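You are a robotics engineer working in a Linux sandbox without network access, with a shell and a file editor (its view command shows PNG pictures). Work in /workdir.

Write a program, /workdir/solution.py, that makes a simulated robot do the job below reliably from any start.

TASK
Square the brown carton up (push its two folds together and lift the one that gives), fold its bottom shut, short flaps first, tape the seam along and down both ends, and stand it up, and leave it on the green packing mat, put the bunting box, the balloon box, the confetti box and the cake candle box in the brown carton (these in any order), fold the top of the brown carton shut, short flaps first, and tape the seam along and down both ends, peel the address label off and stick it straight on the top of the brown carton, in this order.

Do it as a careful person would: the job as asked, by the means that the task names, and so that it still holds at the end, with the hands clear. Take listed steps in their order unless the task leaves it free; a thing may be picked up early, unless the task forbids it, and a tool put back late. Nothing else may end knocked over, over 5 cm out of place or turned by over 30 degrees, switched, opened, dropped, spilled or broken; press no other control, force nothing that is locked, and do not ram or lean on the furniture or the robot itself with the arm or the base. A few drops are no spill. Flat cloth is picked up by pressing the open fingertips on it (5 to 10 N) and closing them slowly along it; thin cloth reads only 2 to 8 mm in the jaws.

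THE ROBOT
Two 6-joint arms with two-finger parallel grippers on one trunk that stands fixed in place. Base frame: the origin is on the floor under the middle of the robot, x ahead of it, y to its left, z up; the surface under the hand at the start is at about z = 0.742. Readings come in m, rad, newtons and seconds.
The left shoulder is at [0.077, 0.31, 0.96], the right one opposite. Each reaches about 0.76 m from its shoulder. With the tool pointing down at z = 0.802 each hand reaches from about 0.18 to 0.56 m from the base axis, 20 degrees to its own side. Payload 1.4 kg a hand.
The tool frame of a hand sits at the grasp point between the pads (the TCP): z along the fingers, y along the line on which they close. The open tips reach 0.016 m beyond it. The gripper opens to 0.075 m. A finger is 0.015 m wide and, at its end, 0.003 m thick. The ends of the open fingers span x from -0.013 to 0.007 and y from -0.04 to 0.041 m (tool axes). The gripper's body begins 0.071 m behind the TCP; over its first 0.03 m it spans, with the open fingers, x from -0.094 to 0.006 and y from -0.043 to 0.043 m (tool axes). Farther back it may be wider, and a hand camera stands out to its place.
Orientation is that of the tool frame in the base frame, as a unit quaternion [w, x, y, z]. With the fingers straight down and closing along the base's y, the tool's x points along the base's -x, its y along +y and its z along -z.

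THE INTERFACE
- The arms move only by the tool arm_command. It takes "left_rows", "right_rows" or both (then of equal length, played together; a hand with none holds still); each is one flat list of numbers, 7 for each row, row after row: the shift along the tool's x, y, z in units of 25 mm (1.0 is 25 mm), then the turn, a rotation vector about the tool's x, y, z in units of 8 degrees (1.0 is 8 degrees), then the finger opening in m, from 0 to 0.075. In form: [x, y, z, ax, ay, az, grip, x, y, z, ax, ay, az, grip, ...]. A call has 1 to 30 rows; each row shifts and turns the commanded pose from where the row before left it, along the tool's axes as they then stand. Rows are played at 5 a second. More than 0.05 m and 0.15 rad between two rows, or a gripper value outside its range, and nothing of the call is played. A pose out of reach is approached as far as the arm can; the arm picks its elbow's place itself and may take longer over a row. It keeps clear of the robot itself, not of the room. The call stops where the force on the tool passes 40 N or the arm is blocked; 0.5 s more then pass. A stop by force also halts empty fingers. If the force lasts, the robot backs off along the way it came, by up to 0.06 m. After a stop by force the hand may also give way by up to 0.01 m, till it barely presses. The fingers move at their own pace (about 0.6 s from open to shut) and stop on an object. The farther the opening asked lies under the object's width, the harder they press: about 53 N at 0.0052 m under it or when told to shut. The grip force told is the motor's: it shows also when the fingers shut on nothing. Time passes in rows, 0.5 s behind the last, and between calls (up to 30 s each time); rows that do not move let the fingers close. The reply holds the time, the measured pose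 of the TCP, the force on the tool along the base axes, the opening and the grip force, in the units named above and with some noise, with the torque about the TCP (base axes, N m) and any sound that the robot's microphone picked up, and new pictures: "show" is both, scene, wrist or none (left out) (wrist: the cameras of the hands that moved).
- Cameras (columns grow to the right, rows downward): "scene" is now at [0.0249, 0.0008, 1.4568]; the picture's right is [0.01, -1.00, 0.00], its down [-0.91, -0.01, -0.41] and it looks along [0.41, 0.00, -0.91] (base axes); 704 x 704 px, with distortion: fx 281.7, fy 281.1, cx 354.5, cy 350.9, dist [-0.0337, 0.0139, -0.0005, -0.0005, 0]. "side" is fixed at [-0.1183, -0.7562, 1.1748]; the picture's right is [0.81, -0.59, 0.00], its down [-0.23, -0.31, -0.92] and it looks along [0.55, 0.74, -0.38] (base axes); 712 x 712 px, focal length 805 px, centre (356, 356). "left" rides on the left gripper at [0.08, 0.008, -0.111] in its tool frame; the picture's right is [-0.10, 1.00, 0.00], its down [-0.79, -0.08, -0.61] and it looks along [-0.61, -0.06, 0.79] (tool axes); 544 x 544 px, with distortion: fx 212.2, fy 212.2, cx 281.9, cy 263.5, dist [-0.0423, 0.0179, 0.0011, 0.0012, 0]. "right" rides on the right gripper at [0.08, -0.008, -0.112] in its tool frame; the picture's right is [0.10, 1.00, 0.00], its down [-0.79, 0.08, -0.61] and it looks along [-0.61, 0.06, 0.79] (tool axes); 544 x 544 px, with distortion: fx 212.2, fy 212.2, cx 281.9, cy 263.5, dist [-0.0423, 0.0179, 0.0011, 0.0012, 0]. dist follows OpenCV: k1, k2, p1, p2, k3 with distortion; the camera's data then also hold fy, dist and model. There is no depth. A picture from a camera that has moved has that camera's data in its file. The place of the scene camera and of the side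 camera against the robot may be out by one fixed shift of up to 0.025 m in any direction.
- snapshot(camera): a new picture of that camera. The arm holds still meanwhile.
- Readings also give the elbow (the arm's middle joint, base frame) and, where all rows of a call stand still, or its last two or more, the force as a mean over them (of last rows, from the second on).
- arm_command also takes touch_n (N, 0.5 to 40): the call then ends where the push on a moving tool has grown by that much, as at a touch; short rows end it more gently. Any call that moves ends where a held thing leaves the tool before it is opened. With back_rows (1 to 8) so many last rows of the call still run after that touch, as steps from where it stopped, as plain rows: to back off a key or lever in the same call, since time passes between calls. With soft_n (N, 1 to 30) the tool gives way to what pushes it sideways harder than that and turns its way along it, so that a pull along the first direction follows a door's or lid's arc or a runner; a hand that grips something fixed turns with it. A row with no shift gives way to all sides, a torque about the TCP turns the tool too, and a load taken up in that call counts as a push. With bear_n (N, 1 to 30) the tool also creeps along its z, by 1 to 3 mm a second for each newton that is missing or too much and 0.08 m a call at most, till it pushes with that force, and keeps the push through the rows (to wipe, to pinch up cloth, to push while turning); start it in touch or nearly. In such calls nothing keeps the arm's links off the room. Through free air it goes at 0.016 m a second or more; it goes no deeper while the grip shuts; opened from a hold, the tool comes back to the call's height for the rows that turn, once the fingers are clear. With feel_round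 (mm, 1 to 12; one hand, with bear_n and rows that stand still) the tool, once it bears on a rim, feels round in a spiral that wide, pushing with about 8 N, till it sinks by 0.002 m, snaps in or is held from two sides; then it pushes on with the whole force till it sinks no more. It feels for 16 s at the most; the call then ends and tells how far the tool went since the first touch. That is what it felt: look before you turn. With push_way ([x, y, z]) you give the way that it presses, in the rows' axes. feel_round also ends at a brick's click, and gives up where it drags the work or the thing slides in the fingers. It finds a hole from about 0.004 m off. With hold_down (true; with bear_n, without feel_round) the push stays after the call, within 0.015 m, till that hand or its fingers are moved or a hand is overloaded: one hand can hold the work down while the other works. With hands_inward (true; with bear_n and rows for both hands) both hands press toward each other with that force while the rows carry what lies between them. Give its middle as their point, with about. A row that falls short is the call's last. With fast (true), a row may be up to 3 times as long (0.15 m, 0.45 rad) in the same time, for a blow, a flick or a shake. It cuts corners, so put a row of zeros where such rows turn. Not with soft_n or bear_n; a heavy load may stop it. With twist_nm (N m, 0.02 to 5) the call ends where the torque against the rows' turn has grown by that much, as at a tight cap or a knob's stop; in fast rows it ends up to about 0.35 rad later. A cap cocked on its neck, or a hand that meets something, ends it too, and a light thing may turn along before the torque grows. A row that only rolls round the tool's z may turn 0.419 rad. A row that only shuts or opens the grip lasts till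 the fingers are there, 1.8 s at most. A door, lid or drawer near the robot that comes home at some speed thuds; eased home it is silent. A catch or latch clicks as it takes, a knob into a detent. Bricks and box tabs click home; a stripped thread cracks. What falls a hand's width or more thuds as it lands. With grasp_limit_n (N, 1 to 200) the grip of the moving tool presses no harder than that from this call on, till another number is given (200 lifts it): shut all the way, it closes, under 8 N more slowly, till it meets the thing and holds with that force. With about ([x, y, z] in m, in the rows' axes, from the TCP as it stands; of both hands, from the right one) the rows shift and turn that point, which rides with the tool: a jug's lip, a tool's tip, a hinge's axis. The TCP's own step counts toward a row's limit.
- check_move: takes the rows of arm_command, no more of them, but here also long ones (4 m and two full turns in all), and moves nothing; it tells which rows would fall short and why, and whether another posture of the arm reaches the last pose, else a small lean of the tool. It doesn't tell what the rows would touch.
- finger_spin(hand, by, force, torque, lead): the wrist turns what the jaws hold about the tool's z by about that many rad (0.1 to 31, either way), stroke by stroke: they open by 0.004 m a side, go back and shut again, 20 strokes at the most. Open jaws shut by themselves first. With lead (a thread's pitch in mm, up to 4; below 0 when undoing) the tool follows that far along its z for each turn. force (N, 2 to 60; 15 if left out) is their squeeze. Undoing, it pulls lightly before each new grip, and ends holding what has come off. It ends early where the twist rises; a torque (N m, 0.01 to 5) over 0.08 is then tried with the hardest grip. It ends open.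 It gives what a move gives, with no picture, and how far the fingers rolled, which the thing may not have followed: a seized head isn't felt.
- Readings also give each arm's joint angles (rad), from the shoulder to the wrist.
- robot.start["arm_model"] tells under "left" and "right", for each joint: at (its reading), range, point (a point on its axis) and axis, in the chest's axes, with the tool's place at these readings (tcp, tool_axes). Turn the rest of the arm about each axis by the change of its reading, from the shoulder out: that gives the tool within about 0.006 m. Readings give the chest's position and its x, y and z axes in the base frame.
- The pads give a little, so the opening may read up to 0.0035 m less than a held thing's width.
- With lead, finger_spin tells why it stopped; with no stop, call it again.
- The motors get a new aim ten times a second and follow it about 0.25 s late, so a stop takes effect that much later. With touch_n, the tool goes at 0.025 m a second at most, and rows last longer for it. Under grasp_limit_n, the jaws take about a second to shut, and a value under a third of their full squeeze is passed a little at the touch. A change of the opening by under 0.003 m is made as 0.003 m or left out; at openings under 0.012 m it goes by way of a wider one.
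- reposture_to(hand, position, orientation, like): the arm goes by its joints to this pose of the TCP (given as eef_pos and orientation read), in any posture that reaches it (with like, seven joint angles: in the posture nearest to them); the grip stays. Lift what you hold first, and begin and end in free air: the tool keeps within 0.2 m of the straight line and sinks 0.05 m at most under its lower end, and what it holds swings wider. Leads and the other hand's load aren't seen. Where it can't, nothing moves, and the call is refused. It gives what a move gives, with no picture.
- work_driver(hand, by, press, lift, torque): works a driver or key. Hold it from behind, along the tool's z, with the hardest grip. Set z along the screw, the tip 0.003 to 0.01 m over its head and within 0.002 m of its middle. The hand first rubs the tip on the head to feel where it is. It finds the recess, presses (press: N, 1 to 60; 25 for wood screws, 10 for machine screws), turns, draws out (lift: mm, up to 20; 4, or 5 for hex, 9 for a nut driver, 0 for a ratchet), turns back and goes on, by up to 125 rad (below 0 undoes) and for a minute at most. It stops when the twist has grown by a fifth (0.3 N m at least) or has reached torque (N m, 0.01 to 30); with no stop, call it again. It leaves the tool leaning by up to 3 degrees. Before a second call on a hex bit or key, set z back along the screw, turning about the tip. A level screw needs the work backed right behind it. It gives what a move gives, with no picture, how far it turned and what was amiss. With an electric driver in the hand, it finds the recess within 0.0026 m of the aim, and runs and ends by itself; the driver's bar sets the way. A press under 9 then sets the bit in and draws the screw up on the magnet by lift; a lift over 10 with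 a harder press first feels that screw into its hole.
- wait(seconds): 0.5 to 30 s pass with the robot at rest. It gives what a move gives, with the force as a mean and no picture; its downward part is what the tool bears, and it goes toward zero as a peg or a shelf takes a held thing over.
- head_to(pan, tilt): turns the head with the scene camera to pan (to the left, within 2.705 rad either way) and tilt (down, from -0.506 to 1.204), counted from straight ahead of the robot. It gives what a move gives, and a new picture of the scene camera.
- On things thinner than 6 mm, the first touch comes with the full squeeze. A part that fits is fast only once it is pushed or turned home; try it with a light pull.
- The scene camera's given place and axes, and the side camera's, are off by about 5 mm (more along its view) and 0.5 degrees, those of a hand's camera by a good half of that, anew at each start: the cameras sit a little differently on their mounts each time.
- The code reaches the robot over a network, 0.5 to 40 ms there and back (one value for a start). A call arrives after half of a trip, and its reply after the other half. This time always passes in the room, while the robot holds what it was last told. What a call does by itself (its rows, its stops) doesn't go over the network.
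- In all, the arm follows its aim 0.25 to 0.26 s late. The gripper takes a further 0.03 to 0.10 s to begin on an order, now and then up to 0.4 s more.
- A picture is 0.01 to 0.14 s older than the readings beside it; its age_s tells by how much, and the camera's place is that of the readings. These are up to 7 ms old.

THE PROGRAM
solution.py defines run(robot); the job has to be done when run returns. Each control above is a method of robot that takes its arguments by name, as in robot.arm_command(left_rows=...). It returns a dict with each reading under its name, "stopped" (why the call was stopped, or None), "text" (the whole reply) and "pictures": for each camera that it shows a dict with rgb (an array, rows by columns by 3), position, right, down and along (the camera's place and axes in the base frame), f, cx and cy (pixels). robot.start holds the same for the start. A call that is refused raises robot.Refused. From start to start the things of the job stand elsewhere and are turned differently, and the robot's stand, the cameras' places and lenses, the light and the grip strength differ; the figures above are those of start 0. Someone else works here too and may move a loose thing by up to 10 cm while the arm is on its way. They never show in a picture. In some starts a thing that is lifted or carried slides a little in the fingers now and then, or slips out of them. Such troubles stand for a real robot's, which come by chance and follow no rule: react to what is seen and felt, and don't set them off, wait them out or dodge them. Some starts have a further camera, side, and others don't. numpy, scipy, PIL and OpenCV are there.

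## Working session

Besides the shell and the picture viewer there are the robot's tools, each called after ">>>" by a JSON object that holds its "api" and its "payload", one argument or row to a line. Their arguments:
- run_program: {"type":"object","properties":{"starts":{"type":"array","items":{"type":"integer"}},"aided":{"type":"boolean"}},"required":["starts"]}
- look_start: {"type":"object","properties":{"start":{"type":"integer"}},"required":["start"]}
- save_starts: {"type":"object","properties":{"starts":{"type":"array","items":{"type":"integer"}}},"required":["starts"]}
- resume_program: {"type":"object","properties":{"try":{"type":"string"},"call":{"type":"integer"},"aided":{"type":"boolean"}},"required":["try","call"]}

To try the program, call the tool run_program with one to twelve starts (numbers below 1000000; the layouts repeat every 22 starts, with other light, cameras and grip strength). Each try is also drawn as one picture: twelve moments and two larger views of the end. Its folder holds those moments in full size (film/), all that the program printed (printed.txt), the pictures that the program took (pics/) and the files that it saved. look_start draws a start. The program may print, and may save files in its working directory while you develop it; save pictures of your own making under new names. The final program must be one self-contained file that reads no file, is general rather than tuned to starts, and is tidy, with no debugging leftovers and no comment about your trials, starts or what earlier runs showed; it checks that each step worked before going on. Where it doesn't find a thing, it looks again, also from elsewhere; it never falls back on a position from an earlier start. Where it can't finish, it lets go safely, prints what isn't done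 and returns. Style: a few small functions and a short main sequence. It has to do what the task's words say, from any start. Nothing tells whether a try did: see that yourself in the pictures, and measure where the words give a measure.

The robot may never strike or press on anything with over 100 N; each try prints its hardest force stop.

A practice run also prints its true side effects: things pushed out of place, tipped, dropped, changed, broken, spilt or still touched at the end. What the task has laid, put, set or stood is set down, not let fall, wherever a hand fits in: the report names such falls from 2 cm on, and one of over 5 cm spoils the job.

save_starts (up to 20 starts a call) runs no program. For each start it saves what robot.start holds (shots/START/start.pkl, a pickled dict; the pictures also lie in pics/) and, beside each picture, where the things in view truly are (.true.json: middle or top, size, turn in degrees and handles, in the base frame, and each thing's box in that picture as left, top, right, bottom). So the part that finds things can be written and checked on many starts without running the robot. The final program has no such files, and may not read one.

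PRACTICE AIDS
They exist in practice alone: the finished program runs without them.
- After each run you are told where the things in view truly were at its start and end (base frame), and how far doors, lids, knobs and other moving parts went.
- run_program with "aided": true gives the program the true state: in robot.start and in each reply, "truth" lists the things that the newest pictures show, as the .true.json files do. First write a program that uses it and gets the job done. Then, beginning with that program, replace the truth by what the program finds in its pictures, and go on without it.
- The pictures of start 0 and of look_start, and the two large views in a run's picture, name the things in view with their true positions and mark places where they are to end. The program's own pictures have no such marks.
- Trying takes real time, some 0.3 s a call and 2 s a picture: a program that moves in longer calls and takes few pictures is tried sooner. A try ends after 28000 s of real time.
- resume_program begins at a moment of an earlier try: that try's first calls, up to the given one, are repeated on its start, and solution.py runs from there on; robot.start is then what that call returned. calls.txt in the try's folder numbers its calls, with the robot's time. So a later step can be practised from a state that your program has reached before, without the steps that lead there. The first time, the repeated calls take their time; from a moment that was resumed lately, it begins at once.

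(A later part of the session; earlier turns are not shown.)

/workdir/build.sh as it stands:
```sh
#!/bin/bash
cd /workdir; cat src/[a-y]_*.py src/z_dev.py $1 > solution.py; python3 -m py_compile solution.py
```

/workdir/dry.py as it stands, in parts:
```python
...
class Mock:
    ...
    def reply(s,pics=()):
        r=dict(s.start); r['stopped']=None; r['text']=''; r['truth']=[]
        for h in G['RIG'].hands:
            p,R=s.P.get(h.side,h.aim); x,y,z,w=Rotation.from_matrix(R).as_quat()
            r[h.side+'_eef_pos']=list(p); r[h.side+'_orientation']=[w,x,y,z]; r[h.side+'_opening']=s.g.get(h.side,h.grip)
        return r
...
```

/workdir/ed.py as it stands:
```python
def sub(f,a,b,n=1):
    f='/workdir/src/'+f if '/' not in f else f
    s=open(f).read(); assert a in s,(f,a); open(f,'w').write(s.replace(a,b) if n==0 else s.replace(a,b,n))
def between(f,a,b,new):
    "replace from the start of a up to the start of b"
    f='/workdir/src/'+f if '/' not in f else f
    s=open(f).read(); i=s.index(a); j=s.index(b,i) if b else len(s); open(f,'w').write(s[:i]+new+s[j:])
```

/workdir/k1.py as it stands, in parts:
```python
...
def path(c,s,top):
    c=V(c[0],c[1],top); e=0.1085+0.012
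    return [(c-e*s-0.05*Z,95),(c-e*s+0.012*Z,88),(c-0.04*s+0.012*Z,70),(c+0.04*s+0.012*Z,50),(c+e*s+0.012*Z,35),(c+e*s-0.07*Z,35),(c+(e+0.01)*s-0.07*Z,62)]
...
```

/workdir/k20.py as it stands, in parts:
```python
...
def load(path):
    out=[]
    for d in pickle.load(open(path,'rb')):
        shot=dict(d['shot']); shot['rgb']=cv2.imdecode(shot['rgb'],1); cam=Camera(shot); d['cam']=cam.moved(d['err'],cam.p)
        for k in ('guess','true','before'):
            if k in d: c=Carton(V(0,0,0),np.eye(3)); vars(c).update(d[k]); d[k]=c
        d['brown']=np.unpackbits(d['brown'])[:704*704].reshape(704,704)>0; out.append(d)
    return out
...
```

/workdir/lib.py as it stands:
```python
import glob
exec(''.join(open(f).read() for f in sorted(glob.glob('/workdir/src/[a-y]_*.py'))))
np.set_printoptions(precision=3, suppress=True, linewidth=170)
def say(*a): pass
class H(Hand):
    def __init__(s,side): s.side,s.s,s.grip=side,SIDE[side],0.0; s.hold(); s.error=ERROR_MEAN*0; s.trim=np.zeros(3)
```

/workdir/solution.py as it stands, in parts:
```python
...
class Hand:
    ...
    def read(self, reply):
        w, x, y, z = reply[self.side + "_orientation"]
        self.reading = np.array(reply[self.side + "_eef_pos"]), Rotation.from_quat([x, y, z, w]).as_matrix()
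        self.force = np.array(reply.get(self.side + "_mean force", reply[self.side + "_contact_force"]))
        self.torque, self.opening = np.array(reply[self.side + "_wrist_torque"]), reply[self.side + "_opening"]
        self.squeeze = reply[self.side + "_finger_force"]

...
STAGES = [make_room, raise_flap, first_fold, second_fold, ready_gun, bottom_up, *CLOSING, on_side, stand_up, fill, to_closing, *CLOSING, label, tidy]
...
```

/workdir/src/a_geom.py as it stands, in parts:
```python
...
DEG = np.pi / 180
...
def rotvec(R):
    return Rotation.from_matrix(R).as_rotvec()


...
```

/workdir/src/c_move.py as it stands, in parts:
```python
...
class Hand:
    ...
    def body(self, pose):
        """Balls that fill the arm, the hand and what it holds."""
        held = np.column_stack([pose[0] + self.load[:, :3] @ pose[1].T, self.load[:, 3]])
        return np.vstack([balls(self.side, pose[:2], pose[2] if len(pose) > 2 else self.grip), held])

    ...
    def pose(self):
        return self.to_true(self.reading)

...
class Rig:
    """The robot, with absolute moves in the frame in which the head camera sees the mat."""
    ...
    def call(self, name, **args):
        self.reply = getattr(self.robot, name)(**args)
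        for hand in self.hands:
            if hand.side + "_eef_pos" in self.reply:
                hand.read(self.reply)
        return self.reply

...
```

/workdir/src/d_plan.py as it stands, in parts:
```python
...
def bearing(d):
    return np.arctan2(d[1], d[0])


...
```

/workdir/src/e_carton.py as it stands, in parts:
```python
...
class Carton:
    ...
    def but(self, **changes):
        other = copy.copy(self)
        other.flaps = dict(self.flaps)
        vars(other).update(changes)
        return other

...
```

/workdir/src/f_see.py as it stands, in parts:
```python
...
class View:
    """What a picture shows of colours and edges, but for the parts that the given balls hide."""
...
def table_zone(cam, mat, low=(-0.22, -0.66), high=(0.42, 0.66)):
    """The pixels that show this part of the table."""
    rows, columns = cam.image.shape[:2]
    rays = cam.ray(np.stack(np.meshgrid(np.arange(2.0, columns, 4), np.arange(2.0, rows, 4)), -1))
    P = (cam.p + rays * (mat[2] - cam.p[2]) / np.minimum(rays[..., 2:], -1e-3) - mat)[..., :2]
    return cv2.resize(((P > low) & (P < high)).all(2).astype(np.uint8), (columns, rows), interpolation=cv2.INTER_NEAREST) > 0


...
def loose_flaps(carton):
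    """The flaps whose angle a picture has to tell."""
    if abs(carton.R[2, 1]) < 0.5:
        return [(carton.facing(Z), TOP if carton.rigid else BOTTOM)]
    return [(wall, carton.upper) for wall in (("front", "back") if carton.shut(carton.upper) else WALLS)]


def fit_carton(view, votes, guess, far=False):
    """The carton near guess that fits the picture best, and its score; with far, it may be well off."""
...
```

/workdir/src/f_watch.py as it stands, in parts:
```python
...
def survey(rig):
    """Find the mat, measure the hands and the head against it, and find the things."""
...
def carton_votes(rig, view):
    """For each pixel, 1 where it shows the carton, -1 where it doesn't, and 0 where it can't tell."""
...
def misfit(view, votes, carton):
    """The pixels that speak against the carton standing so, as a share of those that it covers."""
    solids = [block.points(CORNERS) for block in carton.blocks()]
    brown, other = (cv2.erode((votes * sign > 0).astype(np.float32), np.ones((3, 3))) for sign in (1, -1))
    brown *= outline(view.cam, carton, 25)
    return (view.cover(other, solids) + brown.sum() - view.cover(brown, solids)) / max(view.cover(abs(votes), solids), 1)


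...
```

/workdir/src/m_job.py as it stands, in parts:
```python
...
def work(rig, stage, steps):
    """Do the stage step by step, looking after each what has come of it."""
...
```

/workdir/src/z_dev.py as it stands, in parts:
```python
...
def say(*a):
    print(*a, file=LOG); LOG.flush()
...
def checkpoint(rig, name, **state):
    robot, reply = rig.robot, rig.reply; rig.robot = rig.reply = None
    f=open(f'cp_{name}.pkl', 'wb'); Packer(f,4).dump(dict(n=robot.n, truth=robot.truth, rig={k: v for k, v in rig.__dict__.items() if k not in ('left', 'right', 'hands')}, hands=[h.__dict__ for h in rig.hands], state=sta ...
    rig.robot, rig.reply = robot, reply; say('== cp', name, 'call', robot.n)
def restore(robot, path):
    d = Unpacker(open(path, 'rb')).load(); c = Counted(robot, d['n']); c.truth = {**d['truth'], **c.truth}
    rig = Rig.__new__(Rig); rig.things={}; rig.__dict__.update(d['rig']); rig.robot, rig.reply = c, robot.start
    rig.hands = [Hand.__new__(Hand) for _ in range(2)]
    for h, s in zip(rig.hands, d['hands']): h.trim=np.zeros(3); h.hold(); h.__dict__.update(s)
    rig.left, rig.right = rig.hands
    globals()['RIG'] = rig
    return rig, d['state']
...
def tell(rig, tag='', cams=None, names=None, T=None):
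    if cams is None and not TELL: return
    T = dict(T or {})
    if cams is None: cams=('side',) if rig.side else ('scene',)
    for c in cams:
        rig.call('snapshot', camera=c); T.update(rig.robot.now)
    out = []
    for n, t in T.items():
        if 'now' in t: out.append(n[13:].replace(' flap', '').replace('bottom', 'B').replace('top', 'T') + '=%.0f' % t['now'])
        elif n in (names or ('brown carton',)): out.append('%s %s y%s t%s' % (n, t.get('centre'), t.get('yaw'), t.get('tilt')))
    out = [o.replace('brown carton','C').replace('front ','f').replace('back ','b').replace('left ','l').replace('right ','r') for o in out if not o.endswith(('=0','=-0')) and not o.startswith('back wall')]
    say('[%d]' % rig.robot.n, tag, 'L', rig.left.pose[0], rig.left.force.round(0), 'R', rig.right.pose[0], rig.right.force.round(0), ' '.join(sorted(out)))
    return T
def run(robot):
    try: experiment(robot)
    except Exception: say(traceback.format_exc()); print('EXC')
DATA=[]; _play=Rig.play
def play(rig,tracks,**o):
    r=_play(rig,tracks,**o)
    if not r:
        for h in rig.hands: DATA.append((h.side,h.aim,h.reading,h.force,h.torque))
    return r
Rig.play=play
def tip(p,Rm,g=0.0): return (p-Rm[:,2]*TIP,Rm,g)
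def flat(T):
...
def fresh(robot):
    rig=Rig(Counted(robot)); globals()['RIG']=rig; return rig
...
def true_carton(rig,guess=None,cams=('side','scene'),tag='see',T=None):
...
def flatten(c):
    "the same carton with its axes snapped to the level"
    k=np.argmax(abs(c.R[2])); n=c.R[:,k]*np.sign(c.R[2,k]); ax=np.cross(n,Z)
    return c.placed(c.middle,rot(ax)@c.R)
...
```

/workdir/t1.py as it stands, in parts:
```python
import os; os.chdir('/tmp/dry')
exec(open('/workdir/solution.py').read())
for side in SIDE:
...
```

```bash
cd /workdir; cat > e41.py <<'E'
RESUME=None; UNTIL=99
SEES=[]; WRIST=[]; _print=print
def print(*a): say('PRINT',*a)
def errs(a,b):
    k=loose_flaps(b)
    return 'd %s yaw %.1f skew %.1f flaps %s'%(((a.middle-b.middle)*1000).round().astype(int),rotvec(a.R@b.R.T)[2]/DEG,(a.skew-b.skew)/DEG,[round((a.flaps[f]-b.flaps[f])/DEG) for f in k])
def pack(shot): return {**shot,'rgb':cv2.imencode('.png',shot['rgb'])[1]}
def seen_log(rig,view,votes,guess,before,fit):
    shot=rig.reply['pictures']['scene']; T=dict(rig.robot.now); m=misfit(view,votes,fit)
    if not T:
        if rig.side: rig.call('snapshot',camera='side')
        say('[%d] fit'%rig.robot.n,fit.middle,'%.0f'%(bearing(fit.seam)/DEG),'skew %.0f'%(fit.skew/DEG),[round(fit.flaps[f]/DEG) for f in loose_flaps(fit)],'misfit %.3f'%m,'| guess',errs(guess,fit)); return
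    true=flatten(true_carton(rig,fit,('side',) if rig.side else (),'',T)); true=true.but(p=true.p+rig.off)
    SEES.append(dict(stage=rig.stage,n=rig.robot.n,shot=pack(shot),err=rig.head_error,balls=np.vstack([h.body(h.pose) for h in rig.hands]),guess=vars(guess),true=vars(true),before=vars(before or guess),
        brown=np.packbits(rig.also_brown),mat=rig.mat,things={k:(b.p,b.R,b.half) for k,b in rig.things.items()},T=T,off=rig.off))
    say('     guess',errs(guess,true),'| fit',errs(fit,true),'misfit %.3f'%m)
def wrist_log(rig,hand,name,share):
    t=rig.robot.truth.get('red tape gun' if name=='gun' else name); b=rig.things[name]
    say('   wrist',name,'%.2f'%share,t and name in rig.robot.now and ((b.p-rig.off-t['centre'])*1000).round())
def step_log(rig,stage):
    rig.count+=1; checkpoint(rig,'%02d'%rig.count,k=rig.k)
def spy(name):
    f=globals()[name]
    def g(rig,*a,**k):
        say('>',name,*[x for x in a if isinstance(x,str)]); rig.stage=name; return f(rig,*a,**k)
    globals()[name]=g
for n in 'set_aside raise_flap shift fold_walls move_gun upend slide fold_right fold_left tuck fold_long tape lay_over stow put_label'.split(): spy(n)
def experiment(robot):
    if RESUME:
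        rig,st=restore(robot,RESUME); k0=st['k']; rig.count-=1
    else:
        rig=fresh(robot); rig.side='side' in robot.start['pictures']; survey(rig); k0=0; T=rig.robot.truth; rig.off=np.zeros(3); rig.count=-1
        if T: rig.off=(rig.mat-T['green packing mat']['top'])*(1,1,0); say('frame off',rig.off,'side',rig.side)
    try:
        for rig.k,(what,(stage,n)) in list(enumerate(STAGES.items()))[k0:UNTIL]: work(rig,stage,n)
        say('DONE'); _print('DONE')
    finally: pickle.dump(SEES,open('sees.pkl','wb'))
E
python3 - <<'E'
import sys; sys.path.insert(0,'/workdir')
from ed import *
sub('z_dev.py',"print('EXC')","_print('EXC')")
sub('z_dev.py',"say('[%d]' % rig.robot.n, tag, 'L', rig.left.pose[0], rig.left.force.round(0), 'R', rig.right.pose[0], rig.right.force.round(0), ","say('[%d]' % rig.robot.n, *([tag, 'L', rig.left.pose[0], rig.left.force.round(0), 'R', rig.right.pose[0], rig.right.force.round(0)] if tag else []), ")
sub('z_dev.py',"if type(o).__name__ is","",1) if False else None
sub('z_dev.py',"DATA=[]; _play=Rig.play\ndef play(rig,tracks,**o):\n    r=_play(rig,tracks,**o)\n    if not r:\n        for h in rig.hands: DATA.append((h.side,h.aim,h.reading,h.force,h.torque))\n    return r\nRig.play=play\n","")
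E
./build.sh e41.py; cat > k21.py <<'E'
from k20 import *
import lib,time
for s in (7,1):
  for d in load(f'runs/070_start{s}/sees.pkl'):
    class R: also_brown=d['brown']&table_zone(d['cam'],d['mat'],(0.16,-0.42),(1.2,0.5)); things={}
    v=View(d['cam'],d['balls']); votes=carton_votes(R,v); t=time.time(); f,sc=fit_carton(v,votes,d['guess']); a,b=f,d['true']; k=loose_flaps(b)
    print(d['stage'],((a.middle-b.middle)*1000).round(),'%.1f %.1f'%(rotvec(a.R@b.R.T)[2]/DEG,(a.skew-b.skew)/DEG),[round((a.flaps[f]-b.flaps[f])/DEG) for f in k],'misfit %.3f'%misfit(v,votes,f),[round(misfit(v,votes,b.but(p=b.p+e)),3) for e in (0*X,0.015*X,0.015*Y)],'%.1fs'%(time.time()-t))
E
python3 k21.py | sed 's/np.float[0-9]*//g'
```

```text
0_make_room [ 1. -1. -0.] -1.1 0.0 [-5] misfit 0.001 [(0.001), (0.064), (0.054)] 2.8s
1_raise_flap [-1.  1.  0.] -1.4 0.0 [0] misfit 0.002 [(0.014), (0.177), (0.053)] 2.8s
2_first_fold [-4.  1. -0.] -0.0 0.0 [-2] misfit 0.000 [(0.003), (0.091), (0.068)] 2.8s
2_first_fold [2. 1. 1.] -0.2 0.9 [2] misfit 0.006 [(0.001), (0.045), (0.035)] 2.8s
3_second_fold [ 6.  1. -3.] 0.0 -2.4 [3] misfit 0.043 [(0.037), (0.081), (0.081)] 2.6s
3_second_fold [ 2. -0.  0.] -0.2 1.4 [2] misfit 0.006 [(0.004), (0.018), (0.084)] 2.8s
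4_ready_gun [ 2. -0.  0.] -0.2 1.4 [2] misfit 0.006 [(0.005), (0.018), (0.086)] 2.5s
5_bottom_up [-0. -1.  0.] -0.4 2.0 [2, 0, 0, 1] misfit 0.026 [(0.019), (0.054), (0.13)] 2.7s
6_fold_right [-2.  1.  0.] -0.5 -0.3 [1, -2, -4, -6] misfit 0.017 [(0.018), (0.07), (0.104)] 2.9s
7_fold_left [-0. -0. -0.] -0.4 0.4 [2, -1, 1, 1] misfit 0.005 [(0.005), (0.032), (0.067)] 2.7s
0_make_room [-1. -0. -0.] -0.5 0.0 [-6] misfit 0.002 [(0.001), (0.054), (0.05)] 2.3s
1_raise_flap [ 3.  3. -0.] 0.1 0.0 [0] misfit 0.004 [(0.003), (0.057), (0.055)] 2.5s
2_first_fold [-2.  1.  0.] 0.3 0.0 [1] misfit 0.000 [(0.0), (0.051), (0.063)] 2.7s
2_first_fold [ 3. -0. -0.] -0.6 -0.1 [1] misfit 0.006 [(0.002), (0.055), (0.044)] 2.7s
3_second_fold [-3.  1.  0.] 0.2 0.3 [0] misfit 0.020 [(0.021), (0.077), (0.069)] 2.5s
3_second_fold [-1. -0. -0.] 0.2 -0.4 [-1] misfit 0.004 [(0.003), (0.04), (0.077)] 2.6s
4_ready_gun [-1. -0. -0.] 0.1 -0.4 [-1] misfit 0.003 [(0.003), (0.04), (0.077)] 2.8s
5_bottom_up [0. 1. 0.] -0.1 1.5 [3, 0, -2, 0] misfit 0.007 [(0.006), (0.029), (0.103)] 2.8s
6_fold_right [-0.  2.  0.] -0.2 0.4 [1, 1, -1, -1] misfit 0.002 [(0.003), (0.036), (0.087)] 2.7s
7_fold_left [ 1. -0. -0.] -0.2 -0.6 [1, 0, -1, -1] misfit 0.001 [(0.001), (0.022), (0.055)] 2.6s
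```

>>> {"api": "run_program", "payload": {
  "starts": [7,18,10,15],
  "aided": true
}}

```text
start 7: the program crashed; ended at 42 s after 27 calls; force stops 0; side effects: none; picture: runs/071_start7/film.png
truly, at the start (base frame, m): brown carton middle [0.454, 0.11, 0.744], turned -88.0 degrees; green packing mat top [0.435, 0.05, 0.742], turned -90.0 degrees; bunting box middle [0.458, 0.515, 0.755], turned 44.0 degrees; brown carton inside top [0.41, 0.109, 0.82], turned -88.0 degrees; balloon box middle [0.323, -0.36, 0.758], turned -169.0 degrees; confetti box middle [0.325, -0.263, 0.757], turned -109.0 degrees; cake candle box middle [0.379, 0.318, 0.751], turned 25.0 degrees; address label middle [0.562, 0.345, 0.816], turned -98.0 degrees; brown carton back bottom flap middle [0.37, -0.042, 0.753], turned to 0.0 degrees (shut 90.0, open 0.0); brown carton left bottom flap middle [0.369, 0.138, 0.75], turned to 0.0 degrees (shut 90.0, open 0.0); brown carton right bottom flap middle [0.374, -0.072, 0.746], turned to -0.0 degrees (shut 90.0, open 0.0); brown carton front bottom flap middle [0.366, 0.107, 0.744], turned to 0.0 degrees (shut 90.0, open 0.0); brown carton left wall middle [0.454, 0.14, 0.75], turned to 2.0 degrees (shut 90.0, open 0.0); brown carton back wall middle [0.459, -0.04, 0.753], turned to 178.0 degrees (shut 90.0, open 0.0); brown carton left top flap middle [0.539, 0.142, 0.75], turned to 0.0 degrees (shut 90.0, open 0.0); label feeder middle [0.588, 0.341, 0.777], turned -98.0 degrees
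truly, at the end (base frame, m): brown carton middle [0.454, 0.11, 0.744], turned -88.0 degrees; green packing mat top [0.435, 0.05, 0.742], turned -90.0 degrees; bunting box middle [0.458, 0.515, 0.755], turned 44.0 degrees; brown carton inside top [0.41, 0.109, 0.82], turned -88.0 degrees; balloon box middle [0.323, -0.36, 0.758], turned -169.0 degrees; confetti box middle [0.325, -0.263, 0.757], turned -109.0 degrees; cake candle box middle [0.379, 0.318, 0.751], turned 25.0 degrees; address label middle [0.562, 0.345, 0.816], turned -98.0 degrees
truly, parts that move: brown carton back bottom flap turns from 90 (shut) to 0 (open) degrees: 0 at the start, 0 to 0 on the way, 0 at the end; brown carton left bottom flap turns from 90 (shut) to 0 (open) degrees: 0 at the start, 0 to 0 on the way, 0 at the end; brown carton right bottom flap turns from 90 (shut) to 0 (open) degrees: -0 at the start, -0 to -0 on the way, -0 at the end; brown carton front bottom flap turns from 90 (shut) to 0 (open) degrees: 0 at the start, 0 to 0 on the way, 0 at the end; brown carton left wall turns from 90 (shut) to 0 (open) degrees: 2 at the start, 2 to 2 on the way, 2 at the end; brown carton back wall turns from 90 (shut) to 0 (open) degrees: 178 at the start, 178 to 178 on the way, 178 at the end; brown carton left top flap turns from 90 (shut) to 0 (open) degrees: 0 at the start, 0 to 0 on the way, 0 at the end; brown carton front top flap turns from 90 (shut) to 0 (open) degrees: 0 at the start, 0 to 0 on the way, 0 at the end
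Traceback (most recent call last):
  File "solution.py", line 1906, in run
    try: experiment(robot)
         ~~~~~~~~~~^^^^^^^
  File "solution.py", line 2022, in experiment
    if T: rig.off=(rig.mat-T['green packing mat']['top'])*(1,1,0); say('frame off',rig.off,'side',rig.side)
                                                                   ~~~^^^^^^^^^^^^^^^^^^^^^^^^^^^^^^^^^^^^^
  File "solution.py", line 1858, in say
    print(*a, file=LOG); LOG.flush()
    ~~~~~^^^^^^^^^^^^^^
TypeError: print() got an unexpected keyword argument 'file'

During handling of the above exception, another exception occurred:

Traceback (most recent call last):
  File "solution.py", line 1907, in run
    except Exception: say(traceback.format_exc()); _print('EXC')
                      ~~~^^^^^^^^^^^^^^^^^^^^^^^^
  File "solution.py", line 1858, in say
    print(*a, file=LOG); LOG.flush()
    ~~~~~^^^^^^^^^^^^^^
TypeError: print() got an unexpected keyword argument 'file'

start 18: the program crashed; ended at 48 s after 29 calls; force stops 0; side effects: none; picture: runs/071_start18/film.png
truly, at the start (base frame, m): brown carton middle [0.413, -0.004, 0.744], turned -1.0 degrees; green packing mat top [0.435, 0.0, 0.742], turned -90.0 degrees; bunting box middle [0.44, 0.447, 0.755], turned 96.0 degrees; brown carton inside top [0.413, -0.049, 0.82], turned -1.0 degrees; balloon box middle [0.337, -0.312, 0.758], turned 85.0 degrees; confetti box middle [0.334, -0.422, 0.757], turned -65.0 degrees; cake candle box middle [0.357, 0.327, 0.751], turned 117.0 degrees; address label middle [0.569, 0.35, 0.816], turned -94.0 degrees; brown carton left bottom flap middle [0.382, -0.088, 0.75], turned to 0.0 degrees (shut 90.0, open 0.0); brown carton front bottom flap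 middle [0.412, -0.093, 0.744], turned to 0.0 degrees (shut 90.0, open 0.0); brown carton left wall middle [0.383, -0.004, 0.75], turned to 2.0 degrees (shut 90.0, open 0.0); brown carton left top flap middle [0.384, 0.081, 0.75], turned to 0.0 degrees (shut 90.0, open 0.0); brown carton front top flap middle [0.415, 0.085, 0.744], turned to 0.0 degrees (shut 90.0, open 0.0); brown carton back bottom flap middle [0.562, -0.095, 0.753], turned to 0.0 degrees (shut 90.0, open 0.0); brown carton back wall middle [0.563, -0.006, 0.753], turned to 178.0 degrees (shut 90.0, open 0.0); red tape gun middle [0.573, -0.387, 0.769], turned 29.0 degrees
truly, at the end (base frame, m): brown carton middle [0.413, -0.004, 0.744], turned -1.0 degrees; green packing mat top [0.435, 0.0, 0.742], turned -90.0 degrees; bunting box middle [0.44, 0.447, 0.755], turned 96.0 degrees; brown carton inside top [0.413, -0.049, 0.82], turned -1.0 degrees; balloon box middle [0.337, -0.312, 0.758], turned 85.0 degrees; confetti box middle [0.334, -0.422, 0.757], turned -65.0 degrees; cake candle box middle [0.357, 0.327, 0.751], turned 117.0 degrees; address label middle [0.569, 0.35, 0.816], turned -94.0 degrees
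truly, parts that move: brown carton left bottom flap turns from 90 (shut) to 0 (open) degrees: 0 at the start, 0 to 0 on the way, 0 at the end; brown carton front bottom flap turns from 90 (shut) to 0 (open) degrees: 0 at the start, 0 to 0 on the way, 0 at the end; brown carton left wall turns from 90 (shut) to 0 (open) degrees: 2 at the start, 2 to 2 on the way, 2 at the end; brown carton left top flap turns from 90 (shut) to 0 (open) degrees: 0 at the start, 0 to 0 on the way, 0 at the end; brown carton front top flap turns from 90 (shut) to 0 (open) degrees: 0 at the start, 0 to 0 on the way, 0 at the end; brown carton back bottom flap turns from 90 (shut) to 0 (open) degrees: 0 at the start, 0 to 0 on the way, 0 at the end; brown carton back wall turns from 90 (shut) to 0 (open) degrees: 178 at the start, 178 to 178 on the way, 178 at the end; brown carton back top flap turns from 90 (shut) to 0 (open) degrees: 0 at the start, 0 to 0 on the way, 0 at the end
Traceback (most recent call last):
  File "solution.py", line 1906, in run
    try: experiment(robot)
         ~~~~~~~~~~^^^^^^^
  File "solution.py", line 2022, in experiment
    if T: rig.off=(rig.mat-T['green packing mat']['top'])*(1,1,0); say('frame off',rig.off,'side',rig.side)
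                                                                   ~~~^^^^^^^^^^^^^^^^^^^^^^^^^^^^^^^^^^^^^
  File "solution.py", line 1858, in say
    print(*a, file=LOG); LOG.flush()
    ~~~~~^^^^^^^^^^^^^^
TypeError: print() got an unexpected keyword argument 'file'

During handling of the above exception, another exception occurred:

Traceback (most recent call last):
  File "solution.py", line 1907, in run
    except Exception: say(traceback.format_exc()); _print('EXC')
                      ~~~^^^^^^^^^^^^^^^^^^^^^^^^
  File "solution.py", line 1858, in say
    print(*a, file=LOG); LOG.flush()
    ~~~~~^^^^^^^^^^^^^^
TypeError: print() got an unexpected keyword argument 'file'

start 10: the program crashed; ended at 43 s after 27 calls; force stops 0; side effects: none; picture: runs/071_start10/film.png
truly, at the start (base frame, m): brown carton middle [0.518, 0.038, 0.744], turned -82.0 degrees; green packing mat top [0.535, -0.05, 0.742], turned -90.0 degrees; bunting box middle [0.46, 0.352, 0.755], turned 47.0 degrees; brown carton inside top [0.474, 0.032, 0.82], turned -82.0 degrees; balloon box middle [0.463, -0.307, 0.758], turned 100.0 degrees; confetti box middle [0.439, -0.454, 0.757], turned -80.0 degrees; cake candle box middle [0.507, 0.235, 0.751], turned -103.0 degrees; address label middle [0.737, 0.248, 0.816], turned -54.0 degrees; brown carton back bottom flap middle [0.452, -0.123, 0.753], turned to 0.0 degrees (shut 90.0, open 0.0); brown carton right bottom flap middle [0.46, -0.152, 0.746], turned to -0.0 degrees (shut 90.0, open 0.0); brown carton front bottom flap middle [0.43, 0.025, 0.744], turned to 0.0 degrees (shut 90.0, open 0.0); brown carton left bottom flap middle [0.429, 0.056, 0.75], turned to 0.0 degrees (shut 90.0, open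 0.0); brown carton back wall middle [0.54, -0.11, 0.753], turned to 178.0 degrees (shut 90.0, open 0.0); brown carton right wall middle [0.544, -0.14, 0.746], turned to 2.0 degrees (shut 90.0, open 0.0); brown carton left wall middle [0.513, 0.068, 0.75], turned to 2.0 degrees (shut 90.0, open 0.0); brown carton back top flap middle [0.628, -0.097, 0.753], turned to 0.0 degrees (shut 90.0, open 0.0)
truly, at the end (base frame, m): brown carton middle [0.518, 0.038, 0.744], turned -82.0 degrees; green packing mat top [0.535, -0.05, 0.742], turned -90.0 degrees; bunting box middle [0.46, 0.352, 0.755], turned 47.0 degrees; brown carton inside top [0.474, 0.032, 0.82], turned -82.0 degrees; balloon box middle [0.463, -0.307, 0.758], turned 100.0 degrees; confetti box middle [0.439, -0.454, 0.757], turned -80.0 degrees; cake candle box middle [0.507, 0.235, 0.751], turned -103.0 degrees; address label middle [0.737, 0.248, 0.816], turned -54.0 degrees
truly, parts that move: brown carton back bottom flap turns from 90 (shut) to 0 (open) degrees: 0 at the start, 0 to 0 on the way, 0 at the end; brown carton right bottom flap turns from 90 (shut) to 0 (open) degrees: -0 at the start, -0 to -0 on the way, -0 at the end; brown carton front bottom flap turns from 90 (shut) to 0 (open) degrees: 0 at the start, 0 to 0 on the way, 0 at the end; brown carton left bottom flap turns from 90 (shut) to 0 (open) degrees: 0 at the start, 0 to 0 on the way, 0 at the end; brown carton back wall turns from 90 (shut) to 0 (open) degrees: 178 at the start, 178 to 178 on the way, 178 at the end; brown carton right wall turns from 90 (shut) to 0 (open) degrees: 2 at the start, 2 to 2 on the way, 2 at the end; brown carton left wall turns from 90 (shut) to 0 (open) degrees: 2 at the start, 2 to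 2 on the way, 2 at the end; brown carton back top flap turns from 90 (shut) to 0 (open) degrees: 0 at the start, 0 to 0 on the way, 0 at the end
Traceback (most recent call last):
  File "solution.py", line 1906, in run
    try: experiment(robot)
         ~~~~~~~~~~^^^^^^^
  File "solution.py", line 2022, in experiment
    if T: rig.off=(rig.mat-T['green packing mat']['top'])*(1,1,0); say('frame off',rig.off,'side',rig.side)
                                                                   ~~~^^^^^^^^^^^^^^^^^^^^^^^^^^^^^^^^^^^^^
  File "solution.py", line 1858, in say
    print(*a, file=LOG); LOG.flush()
    ~~~~~^^^^^^^^^^^^^^
TypeError: print() got an unexpected keyword argument 'file'

During handling of the above exception, another exception occurred:

Traceback (most recent call last):
  File "solution.py", line 1907, in run
    except Exception: say(traceback.format_exc()); _print('EXC')
                      ~~~^^^^^^^^^^^^^^^^^^^^^^^^
  File "solution.py", line 1858, in say
    print(*a, file=LOG); LOG.flush()
    ~~~~~^^^^^^^^^^^^^^
TypeError: print() got an unexpected keyword argument 'file'

start 15: the program crashed; ended at 43 s after 27 calls; force stops 0; side effects: none; picture: runs/071_start15/film.png
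truly, at the start (base frame, m): brown carton middle [0.512, 0.117, 0.744], turned -122.0 degrees; green packing mat top [0.485, 0.05, 0.742], turned -90.0 degrees; bunting box middle [0.383, 0.353, 0.755], turned -53.0 degrees; brown carton inside top [0.474, 0.141, 0.82], turned -122.0 degrees; balloon box middle [0.394, -0.222, 0.758], turned -117.0 degrees; confetti box middle [0.405, -0.345, 0.757], turned 170.0 degrees; cake candle box middle [0.509, 0.333, 0.751], turned -150.0 degrees; address label middle [0.698, 0.32, 0.816], turned -67.0 degrees; brown carton right bottom flap middle [0.344, 0.01, 0.746], turned to -0.0 degrees (shut 90.0, open 0.0); brown carton back bottom flap middle [0.357, 0.038, 0.753], turned to 0.0 degrees (shut 90.0, open 0.0); brown carton right wall middle [0.416, -0.035, 0.746], turned to 2.0 degrees (shut 90.0, open 0.0); brown carton back wall middle [0.432, -0.01, 0.753], turned to 178.0 degrees (shut 90.0, open 0.0); brown carton left bottom flap middle [0.456, 0.188, 0.75], turned to 0.0 degrees (shut 90.0, open 0.0); brown carton back top flap middle [0.507, -0.057, 0.753], turned to 0.0 degrees (shut 90.0, open 0.0); brown carton front bottom flap middle [0.437, 0.165, 0.744], turned to 0.0 degrees (shut 90.0, open 0.0); brown carton left wall middle [0.528, 0.143, 0.75], turned to 2.0 degrees (shut 90.0, open 0.0)
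truly, at the end (base frame, m): brown carton middle [0.512, 0.117, 0.744], turned -122.0 degrees; green packing mat top [0.485, 0.05, 0.742], turned -90.0 degrees; bunting box middle [0.383, 0.353, 0.755], turned -53.0 degrees; brown carton inside top [0.474, 0.141, 0.82], turned -122.0 degrees; balloon box middle [0.394, -0.222, 0.758], turned -117.0 degrees; confetti box middle [0.405, -0.345, 0.757], turned 170.0 degrees; cake candle box middle [0.509, 0.333, 0.751], turned -150.0 degrees; address label middle [0.698, 0.32, 0.816], turned -67.0 degrees
truly, parts that move: brown carton right bottom flap turns from 90 (shut) to 0 (open) degrees: -0 at the start, -0 to -0 on the way, -0 at the end; brown carton back bottom flap turns from 90 (shut) to 0 (open) degrees: 0 at the start, 0 to 0 on the way, 0 at the end; brown carton right wall turns from 90 (shut) to 0 (open) degrees: 2 at the start, 2 to 2 on the way, 2 at the end; brown carton back wall turns from 90 (shut) to 0 (open) degrees: 178 at the start, 178 to 178 on the way, 178 at the end; brown carton left bottom flap turns from 90 (shut) to 0 (open) degrees: 0 at the start, 0 to 0 on the way, 0 at the end; brown carton back top flap turns from 90 (shut) to 0 (open) degrees: 0 at the start, 0 to 0 on the way, 0 at the end; brown carton front bottom flap turns from 90 (shut) to 0 (open) degrees: 0 at the start, 0 to 0 on the way, 0 at the end; brown carton left wall turns from 90 (shut) to 0 (open) degrees: 2 at the start, 2 to 2 on the way, 2 at the end
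Traceback (most recent call last):
  File "solution.py", line 1906, in run
    try: experiment(robot)
         ~~~~~~~~~~^^^^^^^
  File "solution.py", line 2022, in experiment
    if T: rig.off=(rig.mat-T['green packing mat']['top'])*(1,1,0); say('frame off',rig.off,'side',rig.side)
                                                                   ~~~^^^^^^^^^^^^^^^^^^^^^^^^^^^^^^^^^^^^^
  File "solution.py", line 1858, in say
    print(*a, file=LOG); LOG.flush()
    ~~~~~^^^^^^^^^^^^^^
TypeError: print() got an unexpected keyword argument 'file'

During handling of the above exception, another exception occurred:

Traceback (most recent call last):
  File "solution.py", line 1907, in run
    except Exception: say(traceback.format_exc()); _print('EXC')
                      ~~~^^^^^^^^^^^^^^^^^^^^^^^^
  File "solution.py", line 1858, in say
    print(*a, file=LOG); LOG.flush()
    ~~~~~^^^^^^^^^^^^^^
TypeError: print() got an unexpected keyword argument 'file'
```

```bash
cd /workdir; sed -i 's/    print(\*a, file=LOG); LOG.flush()/    LOG.write(" ".join(map(str,a))+"\\n"); LOG.flush()/' src/z_dev.py; cat > dry.py <<'E'
#!/usr/bin/env python3
"""Runs solution.py against a kinematic stand-in with still pictures, to catch typos."""
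import os,sys,pickle,glob,numpy as np
from scipy.spatial.transform import Rotation
os.makedirs('/tmp/dry',exist_ok=True); os.chdir('/tmp/dry'); N=sys.argv[1] if len(sys.argv)>1 else '7'
G={}; exec(compile(open('/workdir/solution.py').read(),'solution.py','exec'),G)
class Mock:
    class Refused(Exception): pass
    def __init__(s):
        s.start=pickle.load(open('/workdir/shots/%s/start.pkl'%N,'rb')); s.P={}; s.g={}
        d=pickle.load(open(glob.glob(f'/workdir/runs/0[26][59]_start{N}/survey.pkl')[0],'rb')); s.pics={**s.start['pictures'],'scene':d['shots'][0]}; s.T=list(d['truth'].values()) if '-a' in sys.argv else []
        if s.T: s.start['truth']=s.T
        for h in ('left','right'):
            w,x,y,z=s.start[h+'_orientation']; s.P[h]=np.array(s.start[h+'_eef_pos']),Rotation.from_quat([x,y,z,w]).as_matrix(); s.g[h]=0.075
    def reply(s):
        r=dict(s.start); r['stopped']=None; r['text']=''; r['truth']=s.T; r['pictures']=s.pics
        for h,(p,R) in s.P.items():
            x,y,z,w=Rotation.from_matrix(R).as_quat()
            r[h+'_eef_pos']=list(p); r[h+'_orientation']=[w,x,y,z]; r[h+'_opening']=s.g[h]
        return r
    def arm_command(s,**k):
        for h,(p,R) in s.P.items():
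            for r in np.reshape(k.get(h+'_rows',[]),(-1,7)):
                assert np.linalg.norm(r[:3])*0.025<0.0501 and np.linalg.norm(r[3:6])*8*np.pi/180<0.1501 and 0<=r[6]<=0.075,r
                p=p+R@r[:3]*0.025; R=R@G['rot'](r[3:6]*8*np.pi/180); s.g[h]=r[6]
            s.P[h]=(p,R)
        return s.reply()
    def __getattr__(s,n): return lambda **k: s.reply()
if 'STAGES' in G and isinstance(G['STAGES'],dict):
    for k,(f,n) in G['STAGES'].items(): G['STAGES'][k]=(f,2)
G['run'](Mock())
if os.path.exists('log.txt') and 'LOG' in G: print('\n'.join(l[:200] for l in open('log.txt').read().split('\n') if not l.startswith('    ') or 'Error' in l or 'guess' in l)[-1800:])
E
./build.sh e41.py; ./dry.py 7 -a
```

```text
EXC
frame off [ 0.004 -0.003  0.   ] side True
== cp 00 call 27
> set_aside cake candle box
   wrist cake candle box 0.94 [1. 1. 0.]
PRINT the cake candle box isn't in the fingers: looking again
!! trouble the cake candle box isn't in the fingers ['make_room', 'g', 'set_aside', 'take_box', 'check_grip']
[37] C [0.454, 0.11, 0.744] y-88.0 t0 lwall=2
     guess d [3 0 0] yaw -0.0 skew 0.0 flaps [0] | fit d [-2  0  0] yaw 0.2 skew 0.0 flaps [-6] misfit 0.002
== cp 01 call 37
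> set_aside cake candle box
   wrist cake candle box 0.94 [1. 1. 0.]
PRINT the cake candle box isn't in the fingers: looking again
!! trouble the cake candle box isn't in the fingers ['make_room', 'g', 'set_aside', 'take_box', 'check_grip']
[47] C [0.454, 0.11, 0.744] y-88.0 t0 lwall=2
     guess d [-2  0  0] yaw 0.2 skew 0.0 flaps [-6] | fit d [ 0 -1  0] yaw -1.0 skew 0.0 flaps [-6] misfit 0.001
Traceback (most recent call last):
  File "solution.py", line 1906, in run
  File "solution.py", line 2024, in experiment
  File "solution.py", line 1850, in work
Failed: too many tries
```

```bash
cd /workdir && ls && wc -l src/*.py e41.py solution.py && ./build.sh e41.py && ./dry.py 7 -a | tail -5
```

```text
D7.pkl
LAY.pkl
__pycache__
a1.py
a2.py
b1.py
build.sh
dev.py
dry.py
e1.py
e10.py
e11.py
e12.py
e13.py
e14.py
e15.py
e16.py
e17.py
e18.py
e19.py
e2.py
e20.py
e21.py
e22.py
e23.py
e24.py
e25.py
e26.py
e27.py
e28.py
e29.py
e3.py
e30.py
e31.py
e32.py
e33.py
e34.py
e35.py
e4.py
e40.py
e41.py
e5.py
e6.py
e7.py
e8.py
e9.py
ed.py
g1.py
k1.py
k10.py
k11.py
k12.py
k13.py
k14.py
k15.py
k16.py
k17.py
k18.py
k19.py
k2.py
k20.py
k21.py
k3.py
k4.py
k5.py
k6.py
k7.py
k8.py
k9.py
kin.py
last.sh
lay.py
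lg.sh
lib.py
lib0.py
mont.py
p1.py
pics
runs
scan.py
shots
solution.py
src
start0
t1.py
tgrid.py
tools_montage.py
top.py
v
vd.py
vis0.py
   163 src/a_geom.py
   125 src/b_cam.py
   222 src/c_move.py
   162 src/d_plan.py
    95 src/e_carton.py
   216 src/f_see.py
   133 src/f_watch.py
    55 src/g_handle.py
   116 src/h_square.py
   122 src/i_flaps.py
   100 src/j_gun.py
   113 src/k_boxes.py
    83 src/l_label.py
   145 src/m_job.py
   139 src/z_dev.py
    37 e41.py
  2026 solution.py
  4052 total
  File "solution.py", line 2024, in experiment
  File "solution.py", line 1850, in work
Failed: too many tries
```

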